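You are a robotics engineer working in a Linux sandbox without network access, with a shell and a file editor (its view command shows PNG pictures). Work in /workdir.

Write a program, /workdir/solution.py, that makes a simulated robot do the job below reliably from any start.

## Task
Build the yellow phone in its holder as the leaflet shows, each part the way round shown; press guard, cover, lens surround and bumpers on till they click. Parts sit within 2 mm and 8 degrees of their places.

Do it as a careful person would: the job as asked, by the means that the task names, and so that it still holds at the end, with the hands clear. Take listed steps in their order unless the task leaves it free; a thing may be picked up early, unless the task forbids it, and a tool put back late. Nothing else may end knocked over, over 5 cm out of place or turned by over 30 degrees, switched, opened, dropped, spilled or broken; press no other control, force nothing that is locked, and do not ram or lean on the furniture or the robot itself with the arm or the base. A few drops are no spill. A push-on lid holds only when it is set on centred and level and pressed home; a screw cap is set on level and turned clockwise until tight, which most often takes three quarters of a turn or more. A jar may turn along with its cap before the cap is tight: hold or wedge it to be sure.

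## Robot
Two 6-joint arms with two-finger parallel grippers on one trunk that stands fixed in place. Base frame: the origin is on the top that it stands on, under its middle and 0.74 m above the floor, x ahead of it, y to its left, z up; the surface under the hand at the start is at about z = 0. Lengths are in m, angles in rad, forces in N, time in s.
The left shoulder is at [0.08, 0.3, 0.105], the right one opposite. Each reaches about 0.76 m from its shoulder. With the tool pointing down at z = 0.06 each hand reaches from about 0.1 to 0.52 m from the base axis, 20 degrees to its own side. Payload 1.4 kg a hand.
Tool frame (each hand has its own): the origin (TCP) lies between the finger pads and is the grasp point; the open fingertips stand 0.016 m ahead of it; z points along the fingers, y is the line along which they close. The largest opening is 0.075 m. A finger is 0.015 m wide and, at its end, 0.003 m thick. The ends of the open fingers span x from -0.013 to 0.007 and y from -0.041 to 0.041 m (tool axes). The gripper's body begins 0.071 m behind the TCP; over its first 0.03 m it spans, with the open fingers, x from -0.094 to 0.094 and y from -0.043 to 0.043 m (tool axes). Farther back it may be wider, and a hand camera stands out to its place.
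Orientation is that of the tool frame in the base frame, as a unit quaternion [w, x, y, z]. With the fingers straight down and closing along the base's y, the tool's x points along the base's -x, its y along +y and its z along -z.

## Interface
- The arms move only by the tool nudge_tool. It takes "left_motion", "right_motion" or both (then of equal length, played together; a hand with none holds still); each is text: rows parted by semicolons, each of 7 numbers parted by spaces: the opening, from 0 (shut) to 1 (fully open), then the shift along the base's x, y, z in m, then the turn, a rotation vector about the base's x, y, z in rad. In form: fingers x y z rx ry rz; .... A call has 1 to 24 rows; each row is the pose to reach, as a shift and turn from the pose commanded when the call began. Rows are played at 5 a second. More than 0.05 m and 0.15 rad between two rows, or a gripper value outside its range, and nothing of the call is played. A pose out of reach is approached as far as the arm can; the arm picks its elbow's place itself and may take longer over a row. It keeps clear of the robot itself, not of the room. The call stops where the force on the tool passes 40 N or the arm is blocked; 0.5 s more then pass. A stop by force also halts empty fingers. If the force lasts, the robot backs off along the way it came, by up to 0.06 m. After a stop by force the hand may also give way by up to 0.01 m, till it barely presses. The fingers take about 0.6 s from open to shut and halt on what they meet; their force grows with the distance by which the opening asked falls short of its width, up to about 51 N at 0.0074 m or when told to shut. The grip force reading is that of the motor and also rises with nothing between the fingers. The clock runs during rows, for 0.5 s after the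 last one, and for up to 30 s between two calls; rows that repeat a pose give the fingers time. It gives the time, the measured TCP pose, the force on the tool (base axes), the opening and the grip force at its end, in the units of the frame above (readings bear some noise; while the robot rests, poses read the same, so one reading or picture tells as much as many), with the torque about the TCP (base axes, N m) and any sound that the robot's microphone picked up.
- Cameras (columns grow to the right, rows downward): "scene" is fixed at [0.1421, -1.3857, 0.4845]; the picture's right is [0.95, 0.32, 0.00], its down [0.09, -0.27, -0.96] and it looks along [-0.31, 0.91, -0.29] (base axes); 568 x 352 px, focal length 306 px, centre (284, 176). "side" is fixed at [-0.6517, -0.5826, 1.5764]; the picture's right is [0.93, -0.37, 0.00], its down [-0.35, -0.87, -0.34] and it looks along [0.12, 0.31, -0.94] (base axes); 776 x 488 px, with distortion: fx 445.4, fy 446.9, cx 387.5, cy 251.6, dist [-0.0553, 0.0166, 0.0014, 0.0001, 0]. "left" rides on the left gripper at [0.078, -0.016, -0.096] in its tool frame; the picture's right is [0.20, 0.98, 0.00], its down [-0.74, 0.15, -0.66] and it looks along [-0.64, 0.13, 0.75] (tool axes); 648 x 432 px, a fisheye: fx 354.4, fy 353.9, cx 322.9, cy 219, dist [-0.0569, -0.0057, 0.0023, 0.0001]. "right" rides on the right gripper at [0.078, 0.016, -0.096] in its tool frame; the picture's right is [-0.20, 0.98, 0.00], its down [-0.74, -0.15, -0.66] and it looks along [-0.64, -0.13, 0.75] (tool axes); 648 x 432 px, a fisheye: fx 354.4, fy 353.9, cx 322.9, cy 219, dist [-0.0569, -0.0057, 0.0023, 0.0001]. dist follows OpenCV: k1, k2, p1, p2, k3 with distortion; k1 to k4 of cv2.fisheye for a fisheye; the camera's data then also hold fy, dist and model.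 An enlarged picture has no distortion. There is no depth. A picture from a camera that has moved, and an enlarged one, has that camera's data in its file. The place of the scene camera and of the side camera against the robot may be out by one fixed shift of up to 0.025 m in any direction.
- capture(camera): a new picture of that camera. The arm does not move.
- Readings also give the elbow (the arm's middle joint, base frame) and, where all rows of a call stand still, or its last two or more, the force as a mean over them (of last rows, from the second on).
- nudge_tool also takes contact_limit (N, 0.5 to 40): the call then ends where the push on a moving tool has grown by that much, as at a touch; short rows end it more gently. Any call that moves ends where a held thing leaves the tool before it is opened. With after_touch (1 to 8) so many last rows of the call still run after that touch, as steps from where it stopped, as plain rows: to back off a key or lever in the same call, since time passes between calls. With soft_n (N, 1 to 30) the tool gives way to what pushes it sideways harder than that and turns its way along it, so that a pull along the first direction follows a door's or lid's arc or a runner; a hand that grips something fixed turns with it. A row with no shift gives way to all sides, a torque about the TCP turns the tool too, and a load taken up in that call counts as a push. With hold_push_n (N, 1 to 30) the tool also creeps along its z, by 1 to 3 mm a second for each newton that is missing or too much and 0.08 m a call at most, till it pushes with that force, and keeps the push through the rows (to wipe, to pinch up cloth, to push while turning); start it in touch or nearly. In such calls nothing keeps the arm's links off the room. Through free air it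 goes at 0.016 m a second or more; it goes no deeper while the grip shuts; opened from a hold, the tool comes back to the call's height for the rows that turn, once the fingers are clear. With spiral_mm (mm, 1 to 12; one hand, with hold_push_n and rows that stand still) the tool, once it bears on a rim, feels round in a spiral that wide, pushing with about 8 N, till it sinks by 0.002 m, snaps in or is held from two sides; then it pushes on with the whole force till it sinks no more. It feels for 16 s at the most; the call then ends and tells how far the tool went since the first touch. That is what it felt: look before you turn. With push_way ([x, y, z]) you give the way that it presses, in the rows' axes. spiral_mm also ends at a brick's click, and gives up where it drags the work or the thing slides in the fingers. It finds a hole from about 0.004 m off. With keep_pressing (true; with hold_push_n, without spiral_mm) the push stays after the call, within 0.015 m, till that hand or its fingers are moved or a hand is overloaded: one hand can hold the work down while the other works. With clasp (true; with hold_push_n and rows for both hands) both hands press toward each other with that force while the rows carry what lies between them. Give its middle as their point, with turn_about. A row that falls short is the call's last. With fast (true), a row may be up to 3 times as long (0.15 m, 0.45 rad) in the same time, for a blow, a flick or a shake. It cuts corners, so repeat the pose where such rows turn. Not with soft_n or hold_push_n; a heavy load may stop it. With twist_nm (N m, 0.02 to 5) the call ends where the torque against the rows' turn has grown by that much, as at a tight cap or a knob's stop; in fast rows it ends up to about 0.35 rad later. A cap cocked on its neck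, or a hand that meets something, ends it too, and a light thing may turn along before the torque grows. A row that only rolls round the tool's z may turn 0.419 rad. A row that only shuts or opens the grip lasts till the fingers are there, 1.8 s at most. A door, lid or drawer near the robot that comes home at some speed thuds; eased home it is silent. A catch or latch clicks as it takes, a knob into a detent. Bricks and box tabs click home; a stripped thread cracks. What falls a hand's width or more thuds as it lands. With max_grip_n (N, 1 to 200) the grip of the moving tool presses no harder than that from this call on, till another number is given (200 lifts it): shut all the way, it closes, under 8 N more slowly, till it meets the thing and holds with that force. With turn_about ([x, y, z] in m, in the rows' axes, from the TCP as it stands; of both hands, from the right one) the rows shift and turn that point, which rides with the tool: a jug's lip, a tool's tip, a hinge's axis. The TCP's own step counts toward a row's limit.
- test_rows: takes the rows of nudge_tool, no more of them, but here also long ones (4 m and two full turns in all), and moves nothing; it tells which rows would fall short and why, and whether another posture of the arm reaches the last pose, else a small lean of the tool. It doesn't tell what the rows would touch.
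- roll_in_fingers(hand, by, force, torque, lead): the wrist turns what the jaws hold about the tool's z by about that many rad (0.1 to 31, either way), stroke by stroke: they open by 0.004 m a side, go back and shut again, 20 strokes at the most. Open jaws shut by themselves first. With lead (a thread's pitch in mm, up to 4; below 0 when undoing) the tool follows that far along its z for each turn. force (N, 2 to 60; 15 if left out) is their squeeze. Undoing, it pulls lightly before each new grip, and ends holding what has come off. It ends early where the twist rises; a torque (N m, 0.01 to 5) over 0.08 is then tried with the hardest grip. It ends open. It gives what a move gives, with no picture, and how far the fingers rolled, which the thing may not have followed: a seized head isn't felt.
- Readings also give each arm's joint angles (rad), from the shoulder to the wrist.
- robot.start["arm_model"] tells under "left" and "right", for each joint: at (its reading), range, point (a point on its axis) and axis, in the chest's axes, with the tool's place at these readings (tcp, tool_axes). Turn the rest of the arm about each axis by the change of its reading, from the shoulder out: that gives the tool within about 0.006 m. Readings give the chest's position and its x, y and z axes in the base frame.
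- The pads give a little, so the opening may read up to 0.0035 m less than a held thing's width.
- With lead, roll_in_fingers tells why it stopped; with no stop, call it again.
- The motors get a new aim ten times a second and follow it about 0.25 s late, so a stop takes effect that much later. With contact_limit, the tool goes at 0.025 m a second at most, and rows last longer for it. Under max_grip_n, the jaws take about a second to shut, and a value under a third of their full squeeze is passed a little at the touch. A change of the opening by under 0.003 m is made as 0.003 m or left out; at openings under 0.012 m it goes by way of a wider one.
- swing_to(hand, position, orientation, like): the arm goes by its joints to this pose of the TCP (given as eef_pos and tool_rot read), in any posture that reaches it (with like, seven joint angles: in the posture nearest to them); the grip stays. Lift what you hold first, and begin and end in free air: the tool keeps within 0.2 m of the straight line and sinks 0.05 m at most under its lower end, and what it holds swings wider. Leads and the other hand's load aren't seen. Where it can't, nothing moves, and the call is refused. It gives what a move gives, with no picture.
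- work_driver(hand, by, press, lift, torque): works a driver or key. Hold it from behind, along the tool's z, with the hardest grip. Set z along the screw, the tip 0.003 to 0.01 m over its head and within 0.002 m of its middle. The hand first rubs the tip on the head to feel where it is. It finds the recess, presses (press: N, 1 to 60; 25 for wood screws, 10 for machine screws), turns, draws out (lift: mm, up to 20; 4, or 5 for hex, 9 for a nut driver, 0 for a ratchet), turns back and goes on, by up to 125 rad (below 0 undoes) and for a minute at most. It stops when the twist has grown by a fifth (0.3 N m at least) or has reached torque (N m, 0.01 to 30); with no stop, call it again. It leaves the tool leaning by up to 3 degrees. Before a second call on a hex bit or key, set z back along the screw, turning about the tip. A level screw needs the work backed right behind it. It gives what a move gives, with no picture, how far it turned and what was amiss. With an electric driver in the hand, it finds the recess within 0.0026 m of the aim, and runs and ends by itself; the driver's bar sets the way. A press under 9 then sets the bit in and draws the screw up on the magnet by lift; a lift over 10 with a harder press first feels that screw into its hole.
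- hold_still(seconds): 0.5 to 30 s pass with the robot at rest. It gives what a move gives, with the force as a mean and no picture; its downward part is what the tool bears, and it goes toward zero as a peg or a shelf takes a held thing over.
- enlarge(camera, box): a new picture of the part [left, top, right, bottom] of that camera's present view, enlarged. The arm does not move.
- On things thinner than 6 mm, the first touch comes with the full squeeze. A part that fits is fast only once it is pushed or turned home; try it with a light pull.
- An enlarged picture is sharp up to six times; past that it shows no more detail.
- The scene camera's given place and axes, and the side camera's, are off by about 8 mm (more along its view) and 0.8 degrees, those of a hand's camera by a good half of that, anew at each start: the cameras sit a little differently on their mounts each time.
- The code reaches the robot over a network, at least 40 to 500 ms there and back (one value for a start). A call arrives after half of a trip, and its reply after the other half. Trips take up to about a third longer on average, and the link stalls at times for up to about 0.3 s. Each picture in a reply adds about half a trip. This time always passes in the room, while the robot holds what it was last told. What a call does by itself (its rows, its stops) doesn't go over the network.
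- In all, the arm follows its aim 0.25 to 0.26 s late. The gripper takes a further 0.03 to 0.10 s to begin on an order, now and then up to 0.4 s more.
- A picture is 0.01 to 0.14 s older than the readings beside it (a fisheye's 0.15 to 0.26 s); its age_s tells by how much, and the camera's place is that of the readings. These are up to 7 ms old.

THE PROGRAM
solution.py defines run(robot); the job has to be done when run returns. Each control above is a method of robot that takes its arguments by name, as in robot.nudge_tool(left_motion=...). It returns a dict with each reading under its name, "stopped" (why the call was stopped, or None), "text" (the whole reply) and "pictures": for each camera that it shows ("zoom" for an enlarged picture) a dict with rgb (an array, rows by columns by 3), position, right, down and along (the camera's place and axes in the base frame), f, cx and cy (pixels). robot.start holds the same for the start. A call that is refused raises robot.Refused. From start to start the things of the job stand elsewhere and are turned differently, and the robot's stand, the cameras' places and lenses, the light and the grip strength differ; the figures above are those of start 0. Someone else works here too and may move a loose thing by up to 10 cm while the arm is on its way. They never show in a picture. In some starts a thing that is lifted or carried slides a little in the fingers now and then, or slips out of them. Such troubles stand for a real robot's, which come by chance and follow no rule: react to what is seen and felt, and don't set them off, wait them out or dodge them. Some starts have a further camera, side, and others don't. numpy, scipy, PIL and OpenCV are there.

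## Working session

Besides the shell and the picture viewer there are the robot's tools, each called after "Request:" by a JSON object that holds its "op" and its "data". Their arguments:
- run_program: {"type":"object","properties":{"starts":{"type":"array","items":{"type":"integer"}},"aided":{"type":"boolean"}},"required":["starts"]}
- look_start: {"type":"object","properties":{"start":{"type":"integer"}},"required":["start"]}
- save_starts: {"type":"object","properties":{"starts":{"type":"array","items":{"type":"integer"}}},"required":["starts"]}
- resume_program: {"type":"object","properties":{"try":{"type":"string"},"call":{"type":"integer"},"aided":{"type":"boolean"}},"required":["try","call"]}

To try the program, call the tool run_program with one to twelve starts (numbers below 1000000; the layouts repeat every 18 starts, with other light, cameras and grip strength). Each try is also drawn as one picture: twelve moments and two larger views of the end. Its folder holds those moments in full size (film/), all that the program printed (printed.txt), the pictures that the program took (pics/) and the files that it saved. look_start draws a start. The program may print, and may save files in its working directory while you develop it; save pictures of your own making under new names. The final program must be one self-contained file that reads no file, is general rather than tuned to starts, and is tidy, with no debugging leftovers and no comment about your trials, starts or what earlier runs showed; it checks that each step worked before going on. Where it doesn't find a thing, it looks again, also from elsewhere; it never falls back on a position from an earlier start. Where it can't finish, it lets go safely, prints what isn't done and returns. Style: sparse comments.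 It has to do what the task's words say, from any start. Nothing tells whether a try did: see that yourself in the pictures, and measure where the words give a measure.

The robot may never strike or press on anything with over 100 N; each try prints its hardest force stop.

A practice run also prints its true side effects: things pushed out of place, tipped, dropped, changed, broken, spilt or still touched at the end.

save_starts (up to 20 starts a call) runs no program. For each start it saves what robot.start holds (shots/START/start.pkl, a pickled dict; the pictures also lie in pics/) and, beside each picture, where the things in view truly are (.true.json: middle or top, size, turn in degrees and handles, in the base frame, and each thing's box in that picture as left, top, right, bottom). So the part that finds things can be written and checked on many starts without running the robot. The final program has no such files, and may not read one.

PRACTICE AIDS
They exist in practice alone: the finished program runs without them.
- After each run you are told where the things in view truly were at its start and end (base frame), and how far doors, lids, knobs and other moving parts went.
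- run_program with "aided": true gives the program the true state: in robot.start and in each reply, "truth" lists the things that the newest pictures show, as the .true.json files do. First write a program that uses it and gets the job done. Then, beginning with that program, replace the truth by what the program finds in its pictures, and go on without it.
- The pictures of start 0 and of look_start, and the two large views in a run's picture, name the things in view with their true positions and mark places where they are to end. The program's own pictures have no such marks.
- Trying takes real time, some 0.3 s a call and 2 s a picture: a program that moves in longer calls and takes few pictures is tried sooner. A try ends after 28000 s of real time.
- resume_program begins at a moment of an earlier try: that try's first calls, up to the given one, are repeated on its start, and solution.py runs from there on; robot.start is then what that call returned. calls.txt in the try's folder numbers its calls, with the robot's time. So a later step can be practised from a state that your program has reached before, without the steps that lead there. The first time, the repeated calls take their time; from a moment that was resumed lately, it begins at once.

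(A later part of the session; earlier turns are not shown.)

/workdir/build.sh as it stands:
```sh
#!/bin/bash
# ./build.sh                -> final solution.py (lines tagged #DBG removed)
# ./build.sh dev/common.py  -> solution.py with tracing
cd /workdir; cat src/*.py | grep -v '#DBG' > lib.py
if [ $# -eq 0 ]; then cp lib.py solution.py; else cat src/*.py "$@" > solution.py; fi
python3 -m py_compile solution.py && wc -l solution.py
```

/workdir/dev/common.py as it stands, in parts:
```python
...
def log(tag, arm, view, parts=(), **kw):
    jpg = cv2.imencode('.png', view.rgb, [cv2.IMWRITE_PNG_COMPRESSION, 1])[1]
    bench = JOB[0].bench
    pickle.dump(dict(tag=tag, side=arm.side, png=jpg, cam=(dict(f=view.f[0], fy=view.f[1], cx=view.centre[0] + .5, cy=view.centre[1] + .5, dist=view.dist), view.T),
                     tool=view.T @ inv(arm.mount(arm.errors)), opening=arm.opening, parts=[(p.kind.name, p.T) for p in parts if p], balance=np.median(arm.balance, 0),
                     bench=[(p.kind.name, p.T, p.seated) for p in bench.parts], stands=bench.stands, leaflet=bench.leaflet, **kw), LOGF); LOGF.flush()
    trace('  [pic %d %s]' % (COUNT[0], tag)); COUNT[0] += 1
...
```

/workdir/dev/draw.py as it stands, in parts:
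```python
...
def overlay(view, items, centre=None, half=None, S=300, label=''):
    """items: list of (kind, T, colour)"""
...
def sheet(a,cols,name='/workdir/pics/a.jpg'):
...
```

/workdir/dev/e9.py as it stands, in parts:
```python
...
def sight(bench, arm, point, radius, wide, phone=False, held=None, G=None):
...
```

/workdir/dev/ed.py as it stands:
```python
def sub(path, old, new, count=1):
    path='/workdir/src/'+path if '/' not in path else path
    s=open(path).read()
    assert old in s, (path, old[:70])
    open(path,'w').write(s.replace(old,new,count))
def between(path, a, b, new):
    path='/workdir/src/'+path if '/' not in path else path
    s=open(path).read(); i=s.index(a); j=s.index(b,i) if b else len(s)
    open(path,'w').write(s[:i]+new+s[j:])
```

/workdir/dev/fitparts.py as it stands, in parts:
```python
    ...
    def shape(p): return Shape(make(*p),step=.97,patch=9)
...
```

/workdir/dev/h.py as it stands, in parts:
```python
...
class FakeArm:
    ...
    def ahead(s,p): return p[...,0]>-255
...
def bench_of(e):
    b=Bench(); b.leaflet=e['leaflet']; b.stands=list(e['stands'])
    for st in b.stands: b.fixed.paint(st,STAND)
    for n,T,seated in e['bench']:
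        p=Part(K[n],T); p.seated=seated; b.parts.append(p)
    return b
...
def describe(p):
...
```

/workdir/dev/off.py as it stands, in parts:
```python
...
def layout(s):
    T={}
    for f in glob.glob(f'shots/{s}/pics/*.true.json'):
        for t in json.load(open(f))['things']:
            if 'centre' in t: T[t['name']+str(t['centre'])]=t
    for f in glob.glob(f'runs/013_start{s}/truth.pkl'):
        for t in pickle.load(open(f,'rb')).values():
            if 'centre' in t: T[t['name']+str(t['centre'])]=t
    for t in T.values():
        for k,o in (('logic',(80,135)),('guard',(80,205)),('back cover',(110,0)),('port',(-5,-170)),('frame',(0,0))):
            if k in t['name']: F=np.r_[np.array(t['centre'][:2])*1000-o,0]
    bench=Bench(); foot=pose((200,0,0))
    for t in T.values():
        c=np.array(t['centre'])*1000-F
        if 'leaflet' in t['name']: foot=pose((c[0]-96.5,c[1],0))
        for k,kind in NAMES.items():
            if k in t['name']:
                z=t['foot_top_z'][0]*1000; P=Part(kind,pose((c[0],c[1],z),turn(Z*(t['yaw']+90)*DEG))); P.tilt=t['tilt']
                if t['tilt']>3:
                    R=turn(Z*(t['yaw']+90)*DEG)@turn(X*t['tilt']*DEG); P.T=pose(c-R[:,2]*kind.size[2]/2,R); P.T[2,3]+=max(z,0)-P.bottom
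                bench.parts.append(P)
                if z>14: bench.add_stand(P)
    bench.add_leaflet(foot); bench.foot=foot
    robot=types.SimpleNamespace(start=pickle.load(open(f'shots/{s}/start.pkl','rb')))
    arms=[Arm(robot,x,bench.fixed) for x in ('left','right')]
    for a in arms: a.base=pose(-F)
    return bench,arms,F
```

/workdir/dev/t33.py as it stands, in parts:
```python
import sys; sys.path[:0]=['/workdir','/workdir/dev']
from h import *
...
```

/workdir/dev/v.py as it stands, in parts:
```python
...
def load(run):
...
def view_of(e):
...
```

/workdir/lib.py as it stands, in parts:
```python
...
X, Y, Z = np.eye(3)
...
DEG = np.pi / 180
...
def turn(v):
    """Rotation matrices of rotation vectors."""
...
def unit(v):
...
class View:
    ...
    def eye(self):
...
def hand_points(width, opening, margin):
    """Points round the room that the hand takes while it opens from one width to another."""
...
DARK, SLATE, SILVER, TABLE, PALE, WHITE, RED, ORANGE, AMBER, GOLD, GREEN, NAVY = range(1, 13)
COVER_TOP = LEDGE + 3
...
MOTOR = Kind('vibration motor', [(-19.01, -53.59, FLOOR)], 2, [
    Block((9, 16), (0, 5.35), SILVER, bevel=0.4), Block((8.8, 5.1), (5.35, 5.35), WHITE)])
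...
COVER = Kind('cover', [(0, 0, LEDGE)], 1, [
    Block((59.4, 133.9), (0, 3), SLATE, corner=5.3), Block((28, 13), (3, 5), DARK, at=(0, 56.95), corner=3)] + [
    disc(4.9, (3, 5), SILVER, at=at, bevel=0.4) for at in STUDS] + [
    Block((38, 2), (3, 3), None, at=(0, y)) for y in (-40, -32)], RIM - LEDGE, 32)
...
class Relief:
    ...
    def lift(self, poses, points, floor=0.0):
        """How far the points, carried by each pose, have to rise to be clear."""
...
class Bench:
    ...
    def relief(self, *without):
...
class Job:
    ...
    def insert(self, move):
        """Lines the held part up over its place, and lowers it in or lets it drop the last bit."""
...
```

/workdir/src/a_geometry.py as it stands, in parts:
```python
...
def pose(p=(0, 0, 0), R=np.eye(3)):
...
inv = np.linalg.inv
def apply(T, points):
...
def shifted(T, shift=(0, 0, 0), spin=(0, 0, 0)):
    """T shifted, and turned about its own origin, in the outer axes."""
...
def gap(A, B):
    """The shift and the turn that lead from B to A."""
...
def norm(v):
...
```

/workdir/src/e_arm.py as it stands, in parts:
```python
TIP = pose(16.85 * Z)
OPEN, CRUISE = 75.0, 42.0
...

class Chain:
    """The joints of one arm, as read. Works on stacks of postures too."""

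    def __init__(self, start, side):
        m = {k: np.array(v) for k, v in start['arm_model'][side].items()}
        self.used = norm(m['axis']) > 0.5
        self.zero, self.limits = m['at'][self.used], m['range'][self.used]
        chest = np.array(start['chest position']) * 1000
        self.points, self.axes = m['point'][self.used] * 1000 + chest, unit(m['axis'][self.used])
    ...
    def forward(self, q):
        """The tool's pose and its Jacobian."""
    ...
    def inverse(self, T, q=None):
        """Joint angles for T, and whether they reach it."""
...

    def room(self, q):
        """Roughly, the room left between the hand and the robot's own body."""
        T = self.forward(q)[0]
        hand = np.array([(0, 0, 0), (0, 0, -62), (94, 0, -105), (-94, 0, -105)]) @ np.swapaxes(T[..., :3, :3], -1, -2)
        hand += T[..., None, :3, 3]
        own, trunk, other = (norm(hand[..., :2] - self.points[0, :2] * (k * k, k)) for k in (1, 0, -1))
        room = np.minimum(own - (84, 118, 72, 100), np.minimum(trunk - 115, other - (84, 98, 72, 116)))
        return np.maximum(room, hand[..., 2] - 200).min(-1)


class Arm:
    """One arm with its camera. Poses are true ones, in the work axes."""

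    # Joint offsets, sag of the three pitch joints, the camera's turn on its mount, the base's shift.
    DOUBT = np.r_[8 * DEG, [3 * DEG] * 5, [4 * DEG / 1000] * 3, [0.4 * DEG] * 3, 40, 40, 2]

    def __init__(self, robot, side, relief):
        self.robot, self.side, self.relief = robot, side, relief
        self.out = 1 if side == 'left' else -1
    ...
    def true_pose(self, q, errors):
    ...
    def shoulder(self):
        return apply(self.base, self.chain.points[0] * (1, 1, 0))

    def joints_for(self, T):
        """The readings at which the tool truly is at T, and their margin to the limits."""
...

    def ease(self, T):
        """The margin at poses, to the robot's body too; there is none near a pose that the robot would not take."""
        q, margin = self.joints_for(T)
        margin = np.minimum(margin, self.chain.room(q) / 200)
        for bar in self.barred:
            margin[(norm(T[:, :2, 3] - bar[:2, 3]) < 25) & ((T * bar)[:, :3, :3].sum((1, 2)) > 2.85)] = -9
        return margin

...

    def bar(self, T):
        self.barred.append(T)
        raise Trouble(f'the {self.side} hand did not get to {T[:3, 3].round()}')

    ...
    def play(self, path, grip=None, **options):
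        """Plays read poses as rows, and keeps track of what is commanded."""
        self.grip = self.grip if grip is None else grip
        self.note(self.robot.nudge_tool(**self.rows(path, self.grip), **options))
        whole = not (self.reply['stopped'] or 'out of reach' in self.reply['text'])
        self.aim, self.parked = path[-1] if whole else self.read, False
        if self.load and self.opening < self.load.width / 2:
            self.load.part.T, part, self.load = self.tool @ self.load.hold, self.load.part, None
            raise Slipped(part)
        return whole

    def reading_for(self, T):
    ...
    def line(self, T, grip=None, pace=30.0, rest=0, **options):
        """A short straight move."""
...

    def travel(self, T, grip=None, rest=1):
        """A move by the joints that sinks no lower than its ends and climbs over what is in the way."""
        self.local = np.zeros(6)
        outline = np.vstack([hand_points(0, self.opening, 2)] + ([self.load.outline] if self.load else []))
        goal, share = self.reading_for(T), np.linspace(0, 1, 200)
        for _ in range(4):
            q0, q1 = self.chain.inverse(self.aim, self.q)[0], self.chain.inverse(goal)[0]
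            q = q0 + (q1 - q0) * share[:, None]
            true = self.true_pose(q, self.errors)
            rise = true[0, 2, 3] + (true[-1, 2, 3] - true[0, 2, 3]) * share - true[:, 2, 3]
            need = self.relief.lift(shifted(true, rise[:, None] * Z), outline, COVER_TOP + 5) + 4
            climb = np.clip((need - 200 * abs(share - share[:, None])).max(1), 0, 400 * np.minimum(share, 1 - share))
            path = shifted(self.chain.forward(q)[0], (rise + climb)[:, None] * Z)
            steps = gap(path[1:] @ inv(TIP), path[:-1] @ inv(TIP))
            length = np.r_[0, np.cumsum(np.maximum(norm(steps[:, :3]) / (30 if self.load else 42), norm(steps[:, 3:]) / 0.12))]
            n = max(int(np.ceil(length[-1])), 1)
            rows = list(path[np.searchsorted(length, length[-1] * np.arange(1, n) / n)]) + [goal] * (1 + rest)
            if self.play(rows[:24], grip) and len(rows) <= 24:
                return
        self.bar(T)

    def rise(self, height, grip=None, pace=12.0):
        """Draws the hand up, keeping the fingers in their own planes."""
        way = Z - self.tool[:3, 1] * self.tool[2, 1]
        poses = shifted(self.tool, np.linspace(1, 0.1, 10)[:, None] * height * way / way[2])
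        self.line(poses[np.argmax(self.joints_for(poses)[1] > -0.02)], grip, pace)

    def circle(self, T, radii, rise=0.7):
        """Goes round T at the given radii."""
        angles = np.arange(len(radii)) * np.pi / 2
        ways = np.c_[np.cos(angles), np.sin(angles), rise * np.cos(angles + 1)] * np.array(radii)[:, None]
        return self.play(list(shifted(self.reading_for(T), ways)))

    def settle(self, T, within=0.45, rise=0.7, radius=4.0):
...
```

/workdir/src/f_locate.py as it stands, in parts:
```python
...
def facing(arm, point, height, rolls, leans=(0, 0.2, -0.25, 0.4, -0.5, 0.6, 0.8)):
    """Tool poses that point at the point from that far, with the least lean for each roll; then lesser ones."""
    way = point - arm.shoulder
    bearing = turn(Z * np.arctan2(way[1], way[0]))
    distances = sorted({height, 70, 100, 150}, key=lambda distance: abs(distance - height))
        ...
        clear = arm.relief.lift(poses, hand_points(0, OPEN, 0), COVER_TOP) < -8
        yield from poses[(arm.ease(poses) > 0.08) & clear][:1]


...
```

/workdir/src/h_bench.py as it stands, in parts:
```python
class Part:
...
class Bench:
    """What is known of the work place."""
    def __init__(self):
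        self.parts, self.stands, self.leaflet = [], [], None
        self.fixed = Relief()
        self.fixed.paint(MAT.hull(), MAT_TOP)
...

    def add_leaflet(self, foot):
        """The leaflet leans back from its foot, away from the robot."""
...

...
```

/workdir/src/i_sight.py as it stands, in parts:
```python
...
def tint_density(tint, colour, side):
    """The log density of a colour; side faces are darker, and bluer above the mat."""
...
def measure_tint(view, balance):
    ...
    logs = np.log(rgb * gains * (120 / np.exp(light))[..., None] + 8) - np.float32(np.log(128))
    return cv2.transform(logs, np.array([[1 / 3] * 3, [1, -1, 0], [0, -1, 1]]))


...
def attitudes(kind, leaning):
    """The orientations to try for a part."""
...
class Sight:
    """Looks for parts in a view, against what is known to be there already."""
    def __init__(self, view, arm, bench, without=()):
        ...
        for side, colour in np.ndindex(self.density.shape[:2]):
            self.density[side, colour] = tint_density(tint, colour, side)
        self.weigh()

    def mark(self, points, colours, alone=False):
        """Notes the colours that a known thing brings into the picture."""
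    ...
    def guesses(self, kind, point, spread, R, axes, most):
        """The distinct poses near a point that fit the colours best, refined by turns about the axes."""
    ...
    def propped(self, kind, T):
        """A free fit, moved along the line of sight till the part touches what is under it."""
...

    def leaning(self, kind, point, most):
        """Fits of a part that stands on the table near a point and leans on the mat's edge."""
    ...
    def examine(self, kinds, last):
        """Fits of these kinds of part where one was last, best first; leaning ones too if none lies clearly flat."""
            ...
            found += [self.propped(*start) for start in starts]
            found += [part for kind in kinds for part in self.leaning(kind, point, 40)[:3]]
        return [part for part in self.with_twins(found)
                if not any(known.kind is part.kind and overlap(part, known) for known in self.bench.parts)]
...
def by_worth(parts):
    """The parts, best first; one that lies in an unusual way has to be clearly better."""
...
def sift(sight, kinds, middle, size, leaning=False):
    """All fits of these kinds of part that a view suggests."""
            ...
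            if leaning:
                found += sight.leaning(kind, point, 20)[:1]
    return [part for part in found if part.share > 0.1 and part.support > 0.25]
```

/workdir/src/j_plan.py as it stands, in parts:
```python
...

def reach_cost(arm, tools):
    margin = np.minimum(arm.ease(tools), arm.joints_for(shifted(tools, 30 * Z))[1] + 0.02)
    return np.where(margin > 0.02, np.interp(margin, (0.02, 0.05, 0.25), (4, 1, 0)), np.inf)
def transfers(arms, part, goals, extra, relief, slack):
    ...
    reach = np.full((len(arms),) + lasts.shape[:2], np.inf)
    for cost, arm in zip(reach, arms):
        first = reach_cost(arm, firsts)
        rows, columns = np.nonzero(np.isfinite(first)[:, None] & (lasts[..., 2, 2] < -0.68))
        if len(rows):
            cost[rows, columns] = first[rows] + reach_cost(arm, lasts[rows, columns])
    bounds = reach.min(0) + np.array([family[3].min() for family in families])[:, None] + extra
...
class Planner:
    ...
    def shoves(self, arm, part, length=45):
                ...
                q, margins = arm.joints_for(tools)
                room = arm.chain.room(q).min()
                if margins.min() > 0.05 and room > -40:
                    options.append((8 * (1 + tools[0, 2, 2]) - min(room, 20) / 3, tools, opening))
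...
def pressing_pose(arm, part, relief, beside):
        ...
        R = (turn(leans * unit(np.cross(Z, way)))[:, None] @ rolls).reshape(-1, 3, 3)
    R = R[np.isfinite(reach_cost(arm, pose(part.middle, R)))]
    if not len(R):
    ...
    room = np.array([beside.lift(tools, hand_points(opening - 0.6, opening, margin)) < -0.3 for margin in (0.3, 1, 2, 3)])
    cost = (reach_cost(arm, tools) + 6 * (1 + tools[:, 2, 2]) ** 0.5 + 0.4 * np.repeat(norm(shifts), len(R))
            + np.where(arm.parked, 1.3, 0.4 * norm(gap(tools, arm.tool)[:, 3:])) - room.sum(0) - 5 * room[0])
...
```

View /workdir/pics/a.jpg

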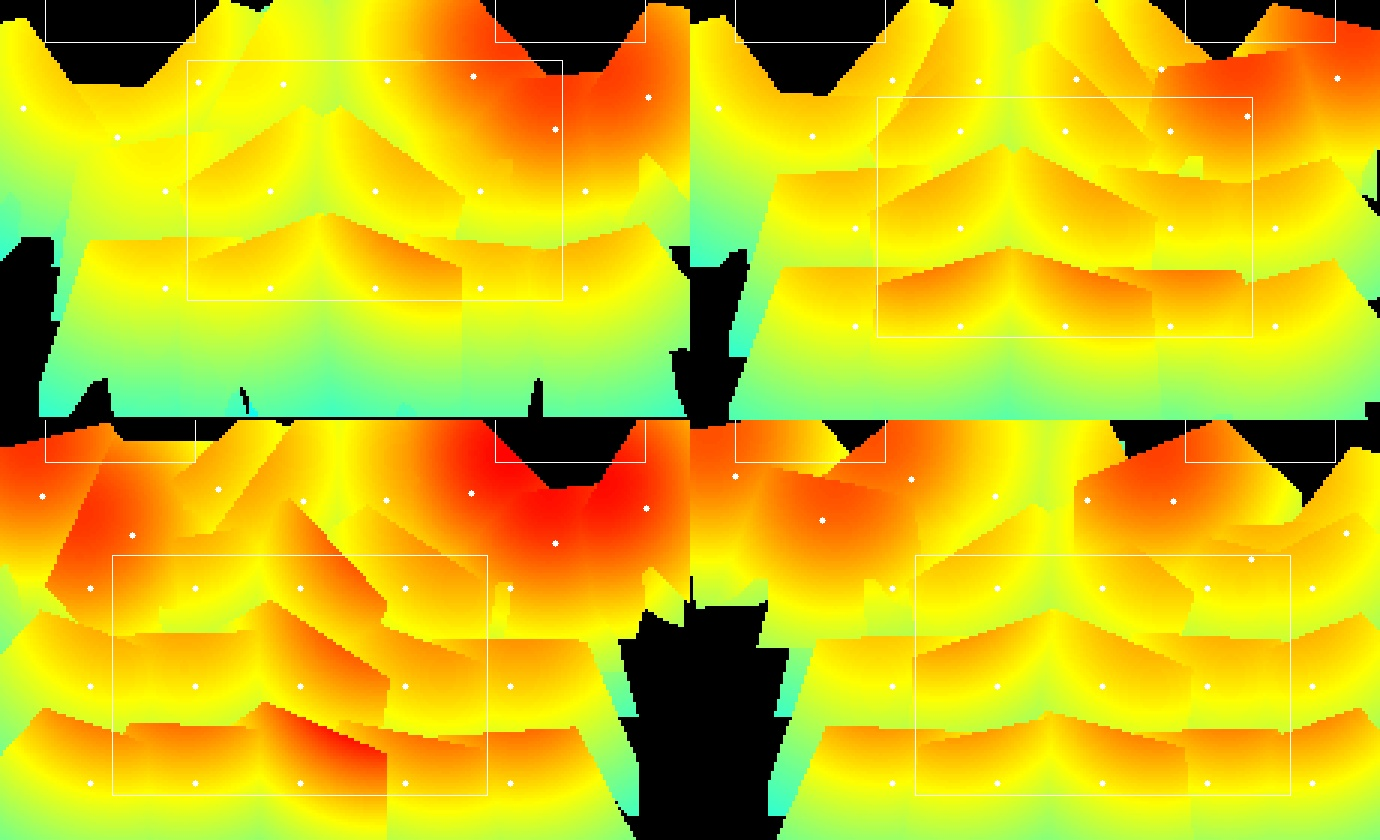

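```bash
cd /workdir && python3 - <<'E'
import sys; sys.path.insert(0,'/workdir/dev')
from ed import *
between('e_arm.py','    def room(self, q):','class Arm:','''    def room(self, q, opening):
        """Roughly, the room left between the hand and the robot's own body."""
        T, y = self.forward(q)[0], opening / 2
        balls = np.array([(-4, y, -20, 13), (0, y + 11, -68, 15), (96, 30, -100, 0), (-57, y - 7, -82, 38), (-5, 20, -98, 25)])
        balls = np.vstack([balls, balls * (1, -1, 1, 1)])
        return (body_distance(balls[:, :3] @ np.swapaxes(T[..., :3, :3], -1, -2) + T[..., None, :3, 3]) - balls[:, 3]).min(-1)


''')
sub('e_arm.py','''class Chain:''','''def body_distance(points):
    """The distance to the arms' feet and shoulders and to the post between them, in the base frame."""
    low, high = np.array([[(62, 228, 0), (94, 275, 0), (0, 0, 0), (-7, 0, 0)],
                          [(62, 372, 44), (94, 325, 150), (0, 0, 42), (-7, 0, 400)]])
    points = np.where(Y, abs(points), points)[..., None, :]
    return (norm(points - np.clip(points, low, high)) - (39, 20, 50, 18)).min(-1)


class Chain:''')
sub('e_arm.py','''        return apply(self.base, self.chain.points[0] * (1, 1, 0))''','''        return apply(self.base, (self.chain.points[0] + self.errors[12:]) * (1, 1, 0))''')
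between('e_arm.py','    def ease(self, T):','    def bar(self, T):','''    def ease(self, T, opening):
        """The margin at poses, to the robot's body too; there is none near a pose that the robot would not take."""
        q, margin = self.joints_for(T)
        margin = np.minimum(margin, (self.chain.room(q, opening) + 6) / 400)
        for bar in self.barred:
            margin[(norm(T[:, :2, 3] - bar[:2, 3]) < 25) & ((T * bar)[:, :3, :3].sum((1, 2)) > 2.85)] = -9
        return margin

''')
sub('e_arm.py','''        if self.load and self.opening < self.load.width / 2:''','''        if self.load and self.opening < max(self.load.width / 2, self.load.width - 7):''')
between('e_arm.py','    def travel(self','    def rise(self','''    def travel(self, T, grip=None, rest=1):
        """A move by the joints that sinks no lower than its ends and goes round what is in the way."""
        self.local = np.zeros(6)
        outline = np.vstack([hand_points(0, self.opening, 2)] + ([self.load.outline] if self.load else []))
        goal, share = self.reading_for(T), np.linspace(0, 1, 200)

        def bulge(need):
            return np.clip((need - 200 * abs(share - share[:, None])).max(1), 0, 400 * np.minimum(share, 1 - share))[:, None]

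        for attempt in range(4):
            q0, q1 = self.chain.inverse(self.aim, self.q)[0], self.chain.inverse(goal)[0]
            q = q0 + (q1 - q0) * share[:, None]
            true = self.true_pose(q, self.errors)
            rise = (true[0, 2, 3] + (true[-1, 2, 3] - true[0, 2, 3]) * share - true[:, 2, 3])[:, None] * Z
            aside = bulge(20 + 10 * attempt - self.chain.room(q, max(self.opening, grip or 0))) * X
            climb = bulge(self.relief.lift(shifted(true, rise + aside), outline, COVER_TOP + 5) + 4) * Z
            path = shifted(self.chain.forward(q)[0], rise + aside + climb)
            steps = gap(path[1:] @ inv(TIP), path[:-1] @ inv(TIP))
            length = np.r_[0, np.cumsum(np.maximum(norm(steps[:, :3]) / (30 if self.load else 42), norm(steps[:, 3:]) / 0.12))]
            n = max(int(np.ceil(length[-1])), 1)
            rows = list(path[np.searchsorted(length, length[-1] * np.arange(1, n) / n)]) + [goal] * (1 + rest)
            if self.play(rows[:24], grip) and len(rows) <= 24 or attempt and norm(gap(goal, self.read) * (1, 1, 1, 99, 99, 99)) < 12:
                return
        self.bar(T)

''')
sub('e_arm.py','''        """Goes round T at the given radii."""
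''','''        """Goes round T at the given radii."""
        step = gap(self.reading_for(T), self.aim)
        if norm(step[:3]) > 20 or norm(step[3:]) > 0.08:
            self.line(T, pace=8)
''')
sub('f_locate.py','arm.ease(poses) > 0.08','arm.ease(poses, OPEN) > 0.06')
sub('j_plan.py','''def reach_cost(arm, tools):
    margin = np.minimum(arm.ease(tools), arm.joints_for(shifted(tools, 30 * Z))[1] + 0.02)''','''def reach_cost(arm, tools, opening):
    margin = np.minimum(arm.ease(tools, opening), arm.ease(shifted(tools, 30 * Z), opening) + 0.02)''')
sub('j_plan.py','''    for cost, arm in zip(reach, arms):
        first = reach_cost(arm, firsts)''','''    opening = max(family[2].max() for family in families)
    for cost, arm in zip(reach, arms):
        first = reach_cost(arm, firsts, opening)''')
sub('j_plan.py','reach_cost(arm, lasts[rows, columns])','reach_cost(arm, lasts[rows, columns], opening)')
sub('j_plan.py','reach_cost(arm, pose(part.middle, R))','reach_cost(arm, pose(part.middle, R), opening)')
sub('j_plan.py','cost = (reach_cost(arm, tools) + 6','cost = (reach_cost(arm, tools, opening) + 6')
sub('j_plan.py','''                room = arm.chain.room(q).min()
                if margins.min() > 0.05 and room > -40:''','''                room = arm.chain.room(q, opening).min()
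                if margins.min() > 0.05 and room > -10:''')
E
grep -n "ahead\|\.base\b" src/*.py | cut -c1-170; cat src/a_geometry.py | sed -n 1,75p
```

```text
src/e_arm.py:88:        self.base = pose()
src/e_arm.py:119:        return self.base @ pose(errors[12:]) @ self.chain.forward(q + self.bend(q, errors))[0]
src/e_arm.py:134:        return apply(self.base, (self.chain.points[0] + self.errors[12:]) * (1, 1, 0))
src/e_arm.py:138:        T = inv(self.base @ pose(self.errors[12:])) @ shifted(T, -self.local[:3], -self.local[3:])
src/f_locate.py:36:    ring = [arm.shoulder + turn(Z * bearing * arm.out) @ arm.base[:3, 0] * 150 + MAT_TOP * Z for bearing in (0.8, -0.1, -1)]
src/f_locate.py:37:    return [point for point in grid if arm.ahead(point - 70 * X) and norm(point - arm.shoulder) > 190] + ring + [
src/f_locate.py:38:        apply(arm.base, (150, 60 * arm.out, MAT_TOP))]
src/f_locate.py:45:        arm.travel(arm.base @ pose((270, 440 * arm.out, 135), turn(Z * 0.6 * arm.out) @ turn(-0.2 * Y) @ DOWN), OPEN, rest=0)
src/f_locate.py:59:            arm.base = inv(T)
src/f_locate.py:61:            fits.append((arm.fit_rig(view, [15] * 3 + [4 * DEG] * 3, reaches), arm.base))
src/f_locate.py:62:        fit, arm.base = max(fits, key=lambda f: f[0].count)
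src/f_locate.py:65:        arm.base = pose()
src/f_locate.py:70:    arm.base = pose((fit.T[:3, 3] - spin @ arm.read[:3, 3]) * (1, 1, 0), spin)
src/i_sight.py:122:        peak &= (alone > 0.05) & self.arm.ahead(points) & (abs(points[..., 1]) < 400)
"""Builds the yellow phone. Lengths are in mm and poses are 4 x 4 matrices.

Work axes: the origin lies on the table under the phone's middle, y points to its camera end.
Tool axes: the robot's, with the origin moved to the very end of the fingers.
"""
from functools import lru_cache, partial
from itertools import product

import cv2
import numpy as np
from scipy.optimize import least_squares
from scipy.spatial import ConvexHull
from scipy.spatial.transform import Rotation

X, Y, Z = np.eye(3)
DOWN = np.diag([-1.0, 1.0, -1.0])
DEG = np.pi / 180


class Trouble(Exception):
    """A step did not work out."""


class Slipped(Trouble):
    """What was held has left the fingers."""


def turn(v):
    """Rotation matrices of rotation vectors."""
    v = np.asarray(v, float)
    angle = np.linalg.norm(v, axis=-1)[..., None, None] + 1e-12
    k = np.cross(np.eye(3), v[..., None, :]) / angle
    return np.eye(3) + np.sin(angle) * k + (1 - np.cos(angle)) * k @ k


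def rotvec(R):
    return Rotation.from_matrix(R.reshape(-1, 3, 3)).as_rotvec().reshape(R.shape[:-1])


def pose(p=(0, 0, 0), R=np.eye(3)):
    p, R = np.asarray(p, float), np.asarray(R, float)
    T = np.zeros(np.broadcast_shapes(p.shape[:-1], R.shape[:-2]) + (4, 4))
    T[..., :3, :3], T[..., :3, 3], T[..., 3, 3] = R, p, 1
    return T


inv = np.linalg.inv


def apply(T, points):
    return np.asarray(points, float) @ T[:3, :3].T + T[:3, 3]


def shifted(T, shift=(0, 0, 0), spin=(0, 0, 0)):
    """T shifted, and turned about its own origin, in the outer axes."""
    return pose(T[..., :3, 3] + shift, turn(spin) @ T[..., :3, :3])


def gap(A, B):
    """The shift and the turn that lead from B to A."""
    return np.concatenate([A[..., :3, 3] - B[..., :3, 3],
                           rotvec(A[..., :3, :3] @ np.swapaxes(B[..., :3, :3], -1, -2))], -1)


def norm(v):
    return np.linalg.norm(v, axis=-1)


def unit(v):
    return v / (norm(v)[..., None] + 1e-12)


def tilt_of(T):
    return np.arccos(np.clip(T[2, 2], -1, 1))
```

```bash
cd /workdir && cat src/b_shapes.py src/c_view.py; sed -n 75,113p src/a_geometry.py; sed -n 1,60p src/d_rig.py
```

```text
class Block:
    """An upright block with rounded corners; a flat one is a mark on the block under it."""

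    def __init__(self, size, z, colour, at=(0, 0), corner=0.0, bevel=0.0, hollow=False):
        self.half, self.z, self.at = np.array(size, float) / 2, z, np.array(at, float)
        self.corner, self.bevel = max(corner, bevel), bevel
        self.colour, self.hollow = colour, hollow

    def outline(self, step):
        """Points round the block, with their outward normals and the length each stands for."""
        rows = []
        core = self.half - self.corner
        for k in range(4):
            out = turn(Z * k * np.pi / 2)[:2, 0]
            along = np.array([-out[1], out[0]])
            depth, reach = abs(out) @ self.half, abs(along) @ core
            n = int(np.ceil(2 * reach / step - 1e-6))
            for t in (np.arange(n) + 0.5) / max(n, 1) * 2 - 1:
                rows.append([*(out * depth + along * reach * t), *out, 2 * reach / n])
            n = int(np.ceil(self.corner * np.pi / 2 / min(step, 2.0))) if self.corner > 0.8 else 0
            for a in (k + (np.arange(n) + 0.5) / max(n, 1)) * np.pi / 2:
                d = np.array([np.cos(a), np.sin(a)])
                rows.append([*((out + along) * core + d * self.corner), *d, self.corner * np.pi / 2 / n])
        rows = np.array(rows)
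        flat = np.zeros((len(rows), 1))
        return np.hstack([rows[:, :2] + self.at, flat]), np.hstack([rows[:, 2:4], flat]), rows[:, 4]

    def planes(self):
        a = np.arange(0, 360, 22.5 if self.corner > 2 else 45 if self.corner > 0.8 else 90) * DEG
        n = np.c_[np.cos(a), np.sin(a)]
        reach = abs(n) @ (self.half - self.corner) + self.corner + n @ self.at
        return np.vstack([np.c_[n, 0 * a, -reach], [0, 0, -1, self.z[0]], [0, 0, 1, -self.z[1]]])

    def hull(self):
        if self.corner > 0.8:
            ring = self.outline(2 * self.half.max())[0]
        else:
            ring = np.array([(*(self.at + self.half * (i, j)), 0) for i in (1, -1) for j in (1, -1)])
        return np.vstack([ring + Z * z for z in self.z])

    def covers(self, points):
        q = np.maximum(abs(points[:, :2] - self.at) - self.half + self.corner, 0)
        return norm(q) <= self.corner + 1e-6


class Shape:
    """Edges, coloured surface points and solids of a thing made of blocks."""

    def __init__(self, blocks, step=1.0, patch=1.2, walls=None):
        self.blocks = blocks
        self.solids = walls or [b.planes() for b in blocks if b.z[1] > b.z[0] and not b.hollow]
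        self.skin = 0.12 + 0.3 * max(b.bevel for b in blocks)
        self.edges = np.vstack([e for i in range(len(blocks)) for e in self.block_edges(i, step)])
        self.faces = np.vstack([f for i in range(len(blocks)) for f in self.block_faces(i, patch)])

    def block_edges(self, i, step):
        """Rows of: point, the normals of both faces, radius, kind, block."""
        b = self.blocks[i]
        P, N, _ = b.outline(step)
        N = -N if b.hollow else N
        up = np.tile(Z, (len(P), 1))

        def rows(points, n1, n2, radius, kind):
            return np.c_[points, n1, n2, np.tile([radius, kind, i], (len(points), 1))]

        if b.z[0] == b.z[1]:
            yield rows(P + Z * b.z[1], up, N, 0, FOOT)
            return
        yield rows(P - N * b.bevel + Z * (b.z[1] - b.bevel), up, N, b.bevel, RIDGE)
        if i == 0:
            yield rows(P - N * b.bevel + Z * (b.z[0] + b.bevel), -up, N, b.bevel, RIDGE)
        else:
            yield rows(P + Z * b.z[0], N, up, 0, FOOT)
        heights = np.arange(b.z[0] + 1, b.z[1] - 0.7, step)[:, None]
        if len(heights) and not b.hollow:
            for sx, sy in ((1, 1), (1, -1), (-1, 1), (-1, -1)):
                axis = np.r_[b.at + (b.half - b.corner) * (sx, sy), 0] + heights * Z
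                yield rows(axis, 0 * axis + sx * X, 0 * axis + sy * Y, b.corner, RIDGE)

    def block_faces(self, i, step):
        """Rows of: point, normal, area, colour."""
        b = self.blocks[i]
        if b.colour is None:
            yield np.zeros((0, 8))
            return

        def rows(points, normal, area):
            return np.c_[points, normal + 0 * points, area + 0 * points[:, 0], np.full(len(points), b.colour)]

        n = np.ceil(2 * b.half / step).astype(int)
        grid = (np.mgrid[:n[0], :n[1]].reshape(2, -1).T + 0.5) / n * 2 * b.half - b.half + b.at
        grid = np.c_[grid, np.zeros(len(grid))]
        grid = grid[b.covers(grid)]
        top = grid
        for later in self.blocks[i + 1:]:
            if later.hollow:
                grid = grid[~later.covers(grid)]
            if later.z[1] >= b.z[1] >= later.z[0]:
                top = top[~later.covers(top)]
        yield rows(top + Z * b.z[1], Z, np.prod(2 * b.half / n))
        if i == 0:
            yield rows(grid + Z * b.z[0], -Z, np.prod(2 * b.half / n))
        height = b.z[1] - b.z[0]
        P, N, length = b.outline(step)
        for k in range(levels := int(np.ceil(height / step))):
            yield rows(P + Z * (b.z[0] + height * (k + 0.5) / levels), N, length * height / levels)

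    def visible_edges(self, T, eye, others=()):
        """Points, tangents, a direction out of the thing, whether on its silhouette, and rows."""
        eye_here = apply(inv(T), eye)
        E = self.edges
        P, n1, n2, radius = E[:, :3], E[:, 3:6], E[:, 6:9], E[:, 9:10]
        ray = unit(eye_here - P)
        f1, f2 = (ray * n1).sum(1), (ray * n2).sum(1)
        tangent = np.cross(n1, n2)
        ridge = E[:, 10] == RIDGE
        rim = ridge & (f1 * f2 < 0)
        crease = ridge & (np.minimum(f1, f2) > 0.12) & (radius[:, 0] < 0.9)
        out = unit(np.cross(tangent, ray))
        out *= np.sign((out * np.where(rim[:, None], n1 + n2, n2 - n1 * ridge[:, None])).sum(1))[:, None]
        out[~ridge] *= np.sign((out * (n2 * (n1[:, 2:] > 0.5) + n1 * (n1[:, 2:] < 0.5))).sum(1))[~ridge, None]
        P = P + radius * np.where(rim[:, None], out, unit(n1 + n2))
        rows = np.flatnonzero(rim | crease | (~ridge & (f1 > 0.1)))
        rows = rows[~hidden(P[rows], eye_here, self.solids, self.skin)]
        rows = rows[~hidden(apply(T, P[rows]), eye, others)]
        R = T[:3, :3].T
        return apply(T, P[rows]), tangent[rows] @ R, out[rows] @ R, rim[rows], rows

    def visible_faces(self, T, eye, others=()):
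        """Points, the area that each shows, its colour and how far it faces up."""
        eye_here = apply(inv(T), eye)
        F = self.faces
        facing = (unit(eye_here - F[:, :3]) * F[:, 3:6]).sum(1)
        rows = np.flatnonzero(facing > 0.05)
        rows = rows[~hidden(F[rows, :3], eye_here, self.solids, 0.12)]
        rows = rows[~hidden(apply(T, F[rows, :3]), eye, others)]
        return apply(T, F[rows, :3]), F[rows, 6] * facing[rows], F[rows, 7].astype(int), F[rows, 3:6] @ T[2, :3]


RIDGE, FOOT = 0, 1


class View:
    """A picture with its camera's pose in the work axes."""

    def __init__(self, picture, T):
        self.rgb, self.T = picture.get('rgb'), T
        self.f = np.array([picture['f'], picture.get('fy', picture['f'])])
        self.centre = np.array([picture['cx'], picture['cy']]) - 0.5
        self.dist = picture.get('dist')

    @property
    def eye(self):
        return self.T[:3, 3]

    def project(self, points):
        v = (points - self.eye) @ self.T[:3, :3]
        if self.dist is None:
            return v[..., :2] / np.maximum(v[..., 2:], 1e-3) * self.f + self.centre
        r = norm(v[..., :2]) + 1e-9
        a = np.arctan2(r, v[..., 2])
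        a = a * np.polyval([*self.dist[::-1], 1], np.minimum(a * a, 2))
        return v[..., :2] * (a / r)[..., None] * self.f + self.centre

    def inside(self, uv, margin=2):
        return ((uv >= margin) & (uv < np.array(self.rgb.shape[1::-1]) - 1 - margin)).all(-1)

    def sees(self, points):
        return self.inside(self.project(points)) & (unit(points - self.eye) @ self.T[:3, 2] > 0.62)

    def pixels_per_mm(self, point):
        across = unit(np.cross(point - self.eye, self.T[:3, 1]))
        return norm(self.project(point + across) - self.project(point))

    def smooth(self, sigma):
        return self.blurred(min(max(round(2 * sigma) / 2, 0.7), 8))

    @lru_cache(8)
    def blurred(self, sigma):
        return cv2.GaussianBlur(self.rgb.astype(np.float32), (0, 0), sigma)

    def from_above(self, middle, size, mm):
        """The picture laid on a level plane; gives colours, the cells' points and which are seen."""
        axes = [np.arange(-s / 2, s / 2 + 1e-6, mm) for s in size]
        points = np.stack(np.meshgrid(*axes, [0], indexing='ij'), -1)[:, :, 0] + middle
        image = self.smooth(0.4 * mm * self.f[0] / norm(middle - self.eye))
        return sample(image, self.project(points)), points, self.sees(points)


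def sample(image, uv):
    """Interpolated image values at a table of pixel positions."""
    return cv2.remap(image, np.ascontiguousarray(uv, np.float32), None, cv2.INTER_LINEAR,
                     borderMode=cv2.BORDER_REPLICATE)


def yellowness(rgb):
    return (rgb[..., 0] + rgb[..., 1]) / 2 - rgb[..., 2] - 2 * np.maximum(0, rgb[..., 0] - 1.6 * rgb[..., 1])


def find_edges(view, points, tangents, outward, reach, contrast, grain=0.0):
    """For each model point the best step in the picture across its edge, within reach (mm)."""
    uv = view.project(points)
    along = unit(view.project(points + 0.1 * tangents) - uv)
    normal = along[:, ::-1] * (1, -1)
    normal *= np.sign(((view.project(points + 0.1 * outward) - uv) * normal).sum(1))[:, None]
    scale = view.pixels_per_mm(points.mean(0))
    span = max(reach * scale, 1.5)
    step = max(0.5, span / 12, grain * scale)
    s = np.arange(-round(span / step) - 4, round(span / step) + 5) * step
    line = uv[:, None] + normal[:, None] * s[:, None]
    image = view.smooth(1.3 * step)
    stride = along[:, None] * max(1.2, (0.2 + 3 * grain) * scale)
    profile = sum(sample(image, line + k * stride) for k in (-1, 0, 1)) / 3
    strength = contrast(profile[:, :-6], profile[:, 3:-3], profile[:, 6:])
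    s = s[3:-3]
    peak = np.zeros_like(strength)
    inner = strength[:, 1:-1]
    peak[:, 1:-1] = np.maximum(inner, 0) * ((inner >= strength[:, 2:]) & (inner >= strength[:, :-2]))
    best = np.clip((np.sqrt(peak) * (1 - 0.5 * (s / s[-1]) ** 2)).argmax(1), 1, len(s) - 2)
    i = np.arange(len(uv))
    a, b, c = strength[i, best - 1], strength[i, best], strength[i, best + 1]
    offset = s[best] + step * np.clip(0.5 * (a - c) / np.minimum(a - 2 * b + c, -1e-3), -0.5, 0.5)
    seen = view.inside(line[:, 0]) & view.inside(line[:, -1])
    return uv + normal * offset[:, None], normal, peak[i, best] * seen, seen, scale


class Fit:
    """A pose refined on picture edges, with its information matrix and the share of edges met."""

    def __init__(self, view, edges, T, doubt, reaches, prior=None, grain=0.0):
        prior = T if prior is None else prior
        stiffness = np.diag(np.asarray(doubt, float) ** -2) if np.ndim(doubt) == 1 else inv(doubt)
        self.T, self.support, self.count, self.information = T, 0.0, 0, np.zeros((6, 6))
        for reach in reaches:
            points, tangents, outward, trust, contrast = edges(self.T)
            if len(points) < 8:
                break
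            found, normal, strength, seen, scale = find_edges(view, points, tangents, outward, reach, contrast, grain)
            body = apply(inv(self.T), points)
            weight = trust * np.clip((strength - 5) / 20, 0, 1)
            sigma = max(reach / 4, 0.35 / scale, 0.05)
            for _ in range(4):
                points = apply(self.T, body)
                uv = view.project(points)
                miss = ((found - uv) * normal).sum(1) / scale
                slope = np.stack([((view.project(points + 0.01 * e) - uv) * normal).sum(1)
                                  for e in np.eye(3)], 1) / (0.01 * scale)
                J = np.hstack([slope, np.cross(points - self.T[:3, 3], slope)])
                w = weight / (1 + (miss / (1.5 * sigma)) ** 2) ** 2 / (3 * sigma) ** 2
                self.information = J.T * w @ J
                move = np.linalg.solve(self.information + stiffness,
                                       J.T @ (w * miss) + stiffness @ gap(prior, self.T))
                self.T = shifted(self.T, move[:3], move[3:])
            met = (strength > 9) & (abs(miss) < max(0.2, 0.8 / scale))
            self.count = int(met.sum())
            self.support = (trust * met).sum() / max((trust * seen).sum(), 1)
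        self.covariance = inv(self.information + stiffness)


def doubt_in(T, shifts, turns):
    """A covariance from spreads (mm, degrees) along the axes of T."""
    R = np.kron(np.eye(2), T[:3, :3])
    return R * np.r_[shifts, np.array(turns) * DEG] ** 2 @ R.T


def solid(points):
    """The planes of the points' convex hull."""
    return np.unique(ConvexHull(points).equations.round(5), axis=0)


def box(x0, x1, y0, y1, z0, z1):
    return np.array([[-1, 0, 0, x0], [1, 0, 0, -x1], [0, -1, 0, y0], [0, 1, 0, -y1],
                     [0, 0, -1, z0], [0, 0, 1, -z1]], float)


def placed(solids, T):
    return [s @ inv(T) for s in solids]


def clearance(points, solids):
    """How far the points lie outside the solids; below 0 inside."""
    out = np.full(points.shape[:-1], 99.0)
    for s in solids:
        out = np.minimum(out, (points @ s[:, :3].T + s[:, 3]).max(-1))
    return out


def hidden(points, eye, solids, skin=0.0):
    """Which points have one of the solids between them and the eye."""
    out = np.zeros(len(points), bool)
    ray = unit(eye - points)
    for s in solids:
        speed = ray @ s[:, :3].T + 1e-9
        t = -(points @ s[:, :3].T + s[:, 3] + skin) / speed
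        out |= np.maximum(np.where(speed < 0, t, 0).max(1), 0) < np.where(speed > 0, t, 1e9).min(1)
    return out


MAT_TOP, FLOOR, PARTITION, LEDGE, RIM = 9.0, 13.3, 17.2, 21.7, 23.5
MAT = Block((320, 500), (0, MAT_TOP), None, at=(10, 0), corner=10)
OUTER = Block((66, 140), (MAT_TOP, RIM), None, corner=8.1)
INNER = Block((60.06, 134.72), (LEDGE, RIM), None, corner=5.67)
BAY = Block((56.4, 130.4), (PARTITION, LEDGE), None)
HOLDER = [Block((94, 76), (MAT_TOP, 20), None), Block((46, 168), (MAT_TOP, 20), None)]
WALLS = [box(*sorted((x * s, 33 * s)), -66, 66, 0, z) for s in (1, -1) for x, z in ((28.2, LEDGE), (30, RIM))] + [
    box(-29, 29, *sorted((y * s, 70 * s)), 0, z) for s in (1, -1) for y, z in ((65.2, LEDGE), (67.4, RIM))]
STAND, LEAFLET_FOOT, LEAFLET_LEAN = 16.0, 6.5, 0.72
# A finger's sections: height above its end, front, back and thickness.
FINGER = np.array([(0, 5.6, -5.6, 2.8), (0.85, 5.6, -5.6, 2.82), (21.85, 5.6, -24, 6.75), (76, 26, -42, 30)])
# The hand's profile farther up, from the fingers' backs round to the camera: x, height, reach beside the opening.
PROFILE = np.array([(-33, 32, 11), (-42, 41, 14), (-52, 48, 17), (-62, 54, 20), (-72, 58, 21), (-82, 61, 23),
                    (-96, 65, 25), (-96, 120, 25), (-50, 70, 27), (8, 36, 13), (9, 55, 20), (12, 78, 30),
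                    (45, 108, 20), (78, 97, 20), (100, 108, 20)])


def rim_edges(eye, covered):
    """Points of the yellow rim's outline, with their normals."""
    P, N, _ = OUTER.outline(1.5)
    far = ((eye - P) * N).sum(1) < 0
    Q, M, _ = INNER.outline(1.5)
    wall_shows = (((eye - Q) * M).sum(1) < 0) & (not covered)
    return np.vstack([np.c_[P + Z * RIM, N][far], np.c_[Q + Z * np.where(wall_shows, LEDGE, RIM)[:, None], -M]])


def mat_edges(eye):
    P, N, _ = MAT.outline(5.0)
    near = ((eye - P) * N).sum(1) > 0
    return np.c_[P + Z * (MAT_TOP - 0.8 * near)[:, None], N][abs(N).max(1) > 0.999]


def grid_lines():
    """Points of the lines printed on the mat, with their normals."""
    rows = []
    for across, along, i in ((X, Y, 0), (Y, X, 1)):
        spans = MAT.half - 20
        for line in np.arange(-spans[i], spans[i] + 1, 20):
            for t in np.arange(-spans[1 - i] + 2.5, spans[1 - i], 5):
                rows.append([*(across * line + along * t + (*MAT.at, MAT_TOP)), *across])
    rows = np.array(rows)
    return rows[~Block((100, 170), (0, 0), None).covers(rows)]


GRID = grid_lines()


def rig_contrast(kind):
    """How clearly a picture shows the rim (kind 0), the mat's edge (1) or a grid line (2)."""
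    def contrast(inner, middle, outer):
        step = inner - outer
        sides = np.minimum(inner[..., 1], outer[..., 1])
        on_mat = middle[..., 2] > 1.3 * middle[..., 0]
        line = 900 * (sides - middle[..., 1]) / (sides + 20) * on_mat * (norm(step) < 15)
        return np.choose(kind[:, None], [yellowness(inner) - yellowness(outer), step[..., 2] - step[..., 0], line])
    return contrast
```

```bash
cd /workdir && python3 - <<'E'
import sys; sys.path.insert(0,'/workdir/dev')
from ed import *
sub('i_sight.py','''            self.density[side, colour] = tint_density(tint, colour, side)
''','''            self.density[side, colour] = tint_density(tint, colour, side)
        # Metal may glint.
        self.density[0, SILVER] = np.maximum(self.density[0, SILVER], self.density[0, [PALE, WHITE]].max(0) - 1)
''')
sub('i_sight.py','''    return cv2.transform(logs, np.array([[1 / 3] * 3, [1, -1, 0], [0, -1, 1]]))''',
'''    return np.minimum(cv2.transform(logs, np.array([[1 / 3] * 3, [1, -1, 0], [0, -1, 1]])), np.float32([0.6, 9, 9]))''')
sub('i_sight.py','''self.arm.ahead(points) & (abs(points[..., 1]) < 400)''','''self.bench.open_to_view(points)''')
sub('i_sight.py','''    def leaning(self, kind, point, most):''','''    def tipped(self, kind, middle, R, height):
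        """The middle and orientation in which a part rests on uneven ground, on the same line of sight."""
        under = kind.shape.faces[kind.shape.faces[:, 3:6] @ R[2] < 0.5, :3] - kind.middle
        ray = (middle - self.view.eye) / (middle - self.view.eye)[2]
        middle = middle + ray * (height - middle[2])
        for size in (10, 7, 3, 1):
            turns = turn(np.mgrid[-3:4, -3:4, :1].reshape(3, -1).T * size * DEG) @ R
            lifts = self.relief.lift(pose(middle, turns), under)
            middle, R = middle + ray * lifts.min(), turns[lifts.argmin()]
        return middle, R

    def tumbled(self, kind, point, spread, most):
        """Fits of a part that has come to lie askew on other things near a point."""
        found = []
        for middle, flat in self.guesses(kind, point, spread, attitudes(kind, False), Z[None], most):
            rests = [self.tipped(kind, middle, flat, height) for height in (30, 14)]
            for middle, R in rests[:1 + (norm(rests[0][0] - rests[1][0]) > 2)]:
                if abs(R[2]).max() < 0.9997:
                    turns = turn(Z * np.arange(-2, 3)[:, None] * 8 * DEG / max(kind.radius / 25, 1)) @ R
                    middle, R = next(self.guesses(kind, middle, spread / 2, turns, np.eye(3), 1), (middle, R))
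                    found.append(self.propped(kind, pose(middle - R @ kind.middle, R)))
        return found

    def leaning(self, kind, point, most):''')
sub('i_sight.py','''                found += sight.leaning(kind, point, 20)[:1]''','''                found += sight.leaning(kind, point, 20)[:1] + sight.tumbled(kind, point, 3 + kind.radius / 4, 4)''')
sub('i_sight.py','''            found += [part for kind in kinds for part in self.leaning(kind, point, 40)[:3]]''',
'''            found += [part for kind in kinds for part in self.leaning(kind, point, 40)[:3]]
            found += self.tumbled(last.kind, point, spread, 6)''')
sub('h_bench.py','''        self.parts, self.stands, self.leaflet = [], [], None
''','''        self.parts, self.stands, self.leaflet, self.robot = [], [], None, None
''')
sub('h_bench.py','''    def add_leaflet(self, foot):''','''    def add_robot(self, left, right):
        """Notes the robot's base frame, from the places of its shoulders."""
        across = unit(left - right)
        self.robot = pose((left + right) / 2, np.c_[np.cross(across, Z), across, Z]) @ pose(-60 * X)

    def open_to_view(self, points):
        """Which points lie on the part of the table that is in front of the robot."""
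        local = apply(inv(self.robot), points)
        return (local[..., 0] > 55) & (body_distance(local) > -8) & (abs(points[..., 1]) < 420)

    def add_leaflet(self, foot):''')
s=open('dev/h.py').read()
s=s.replace("b=Bench(); b.leaflet=e['leaflet'];","b=Bench(); b.robot=e.get('robot',pose((-370,0,0))); b.leaflet=e['leaflet'];")
open('dev/h.py','w').write(s)
s=open('dev/common.py').read()
s=s.replace("leaflet=bench.leaflet,","leaflet=bench.leaflet, robot=bench.robot,")
open('dev/common.py','w').write(s)
s=open('dev/off.py').read()
s=s.replace("    for a in arms: a.base=pose(-F)\n","    for a in arms: a.base=pose(-F)\n    bench.robot=pose(-F)\n")
open('dev/off.py','w').write(s)
E
./build.sh; cat > /tmp/t2.py <<'E'
import sys; sys.path[:0]=['/workdir','/workdir/dev']
from h import *
L=load('033_start108'); ims=[]
for i in (156,157,158,159,160,161):
    e=L[i]; e['bench']=[b for b in e['bench'] if b[0]!='cover']; s=Sight(view_of(e),FakeArm(e),bench_of(e)); t=time.time()
    f=by_worth(sift(s,[COVER],e.get('P',np.zeros(3)),(340,340),True))
    print(i,'%.1fs'%(time.time()-t),[describe(p) for p in f[:2]])
    ims.append(overlay(s.view,[(p.kind,p.T,(0,255,0)) for p in f[:1]],None,None,500,str(i)))
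sheet(ims,3)
L=load('033_start125')
for i in (110,236,237,238):
    e=L[i]; s=Sight(view_of(e),FakeArm(e),bench_of(e)); t=time.time()
    f=s.examine([MOTOR],Part(MOTOR,pose((-181.8,141.4,0),turn(Z*124*DEG))))
    print(i,'%.1fs'%(time.time()-t),[describe(p) for p in f[:3]])
E
python3 /tmp/t2.py
```

```text
2160 solution.py
156 0.7s ['cover [38.3 11.6 25.6] t162 y177 w-215 sh0.26 su0.62', 'cover [41.3  9.9 22.2] t162 y-1 w-355 sh0.26 su0.50']
157 0.6s ['cover [42.4 15.  21.9] t162 y180 w1940 sh0.40 su0.69', 'cover [42.8 16.3 24.2] t18 y-2 w1836 sh0.39 su0.48']
158 0.6s ['cover [42.3 14.6 24.6] t17 y1 w2543 sh0.40 su0.50', 'cover [43.5 16.2 21. ] t161 y179 w2327 sh0.44 su0.52']
159 0.7s ['cover [39.9 14.9 27. ] t20 y1 w1725 sh0.27 su0.67', 'cover [43.2 13.6 23.6] t20 y179 w1251 sh0.28 su0.60']
160 0.0s []
161 0.6s ['cover [44.1 16.6 23.6] t19 y0 w3659 sh0.44 su0.69', 'cover [44.1 20.5 22.2] t159 y-1 w1965 sh0.38 su0.74']
110 0.8s ['vibrati [-181.5  142.6    7.7] t125 y-56 w54 sh0.08 su0.73', 'vibrati [-181.5  142.7    7.7] t55 y-56 w50 sh-0.07 su0.68', 'vibrati [-182.4  141.     3.1] t10 y123 w49 sh0.04 su0.65']
236 0.8s ['vibrati [-182.7  141.7    7.2] t132 y123 w93 sh0.18 su0.75', 'vibrati [-182.7  141.7    7.2] t48 y123 w70 sh0.00 su0.67', 'vibrati [-182.5  141.1    3.3] t11 y124 w54 sh0.15 su0.61']
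237 0.7s ['vibrati [-181.7  141.4    2.7] t0 y127 w196 sh0.55 su0.64', 'vibrati [-181.7  141.4    2.7] t0 y127 w195 sh0.56 su0.63', 'vibrati [-181.7  141.5    2.6] t5 y126 w195 sh0.56 su0.79']
238 0.8s ['vibrati [-179.1  143.9    7.1] t131 y126 w72 sh0.21 su0.67', 'vibrati [-179.1  144.     7.1] t49 y126 w54 sh0.05 su0.60', 'vibrati [-179.6  143.6    7.9] t95 y-54 w54 sh0.23 su0.67']
```

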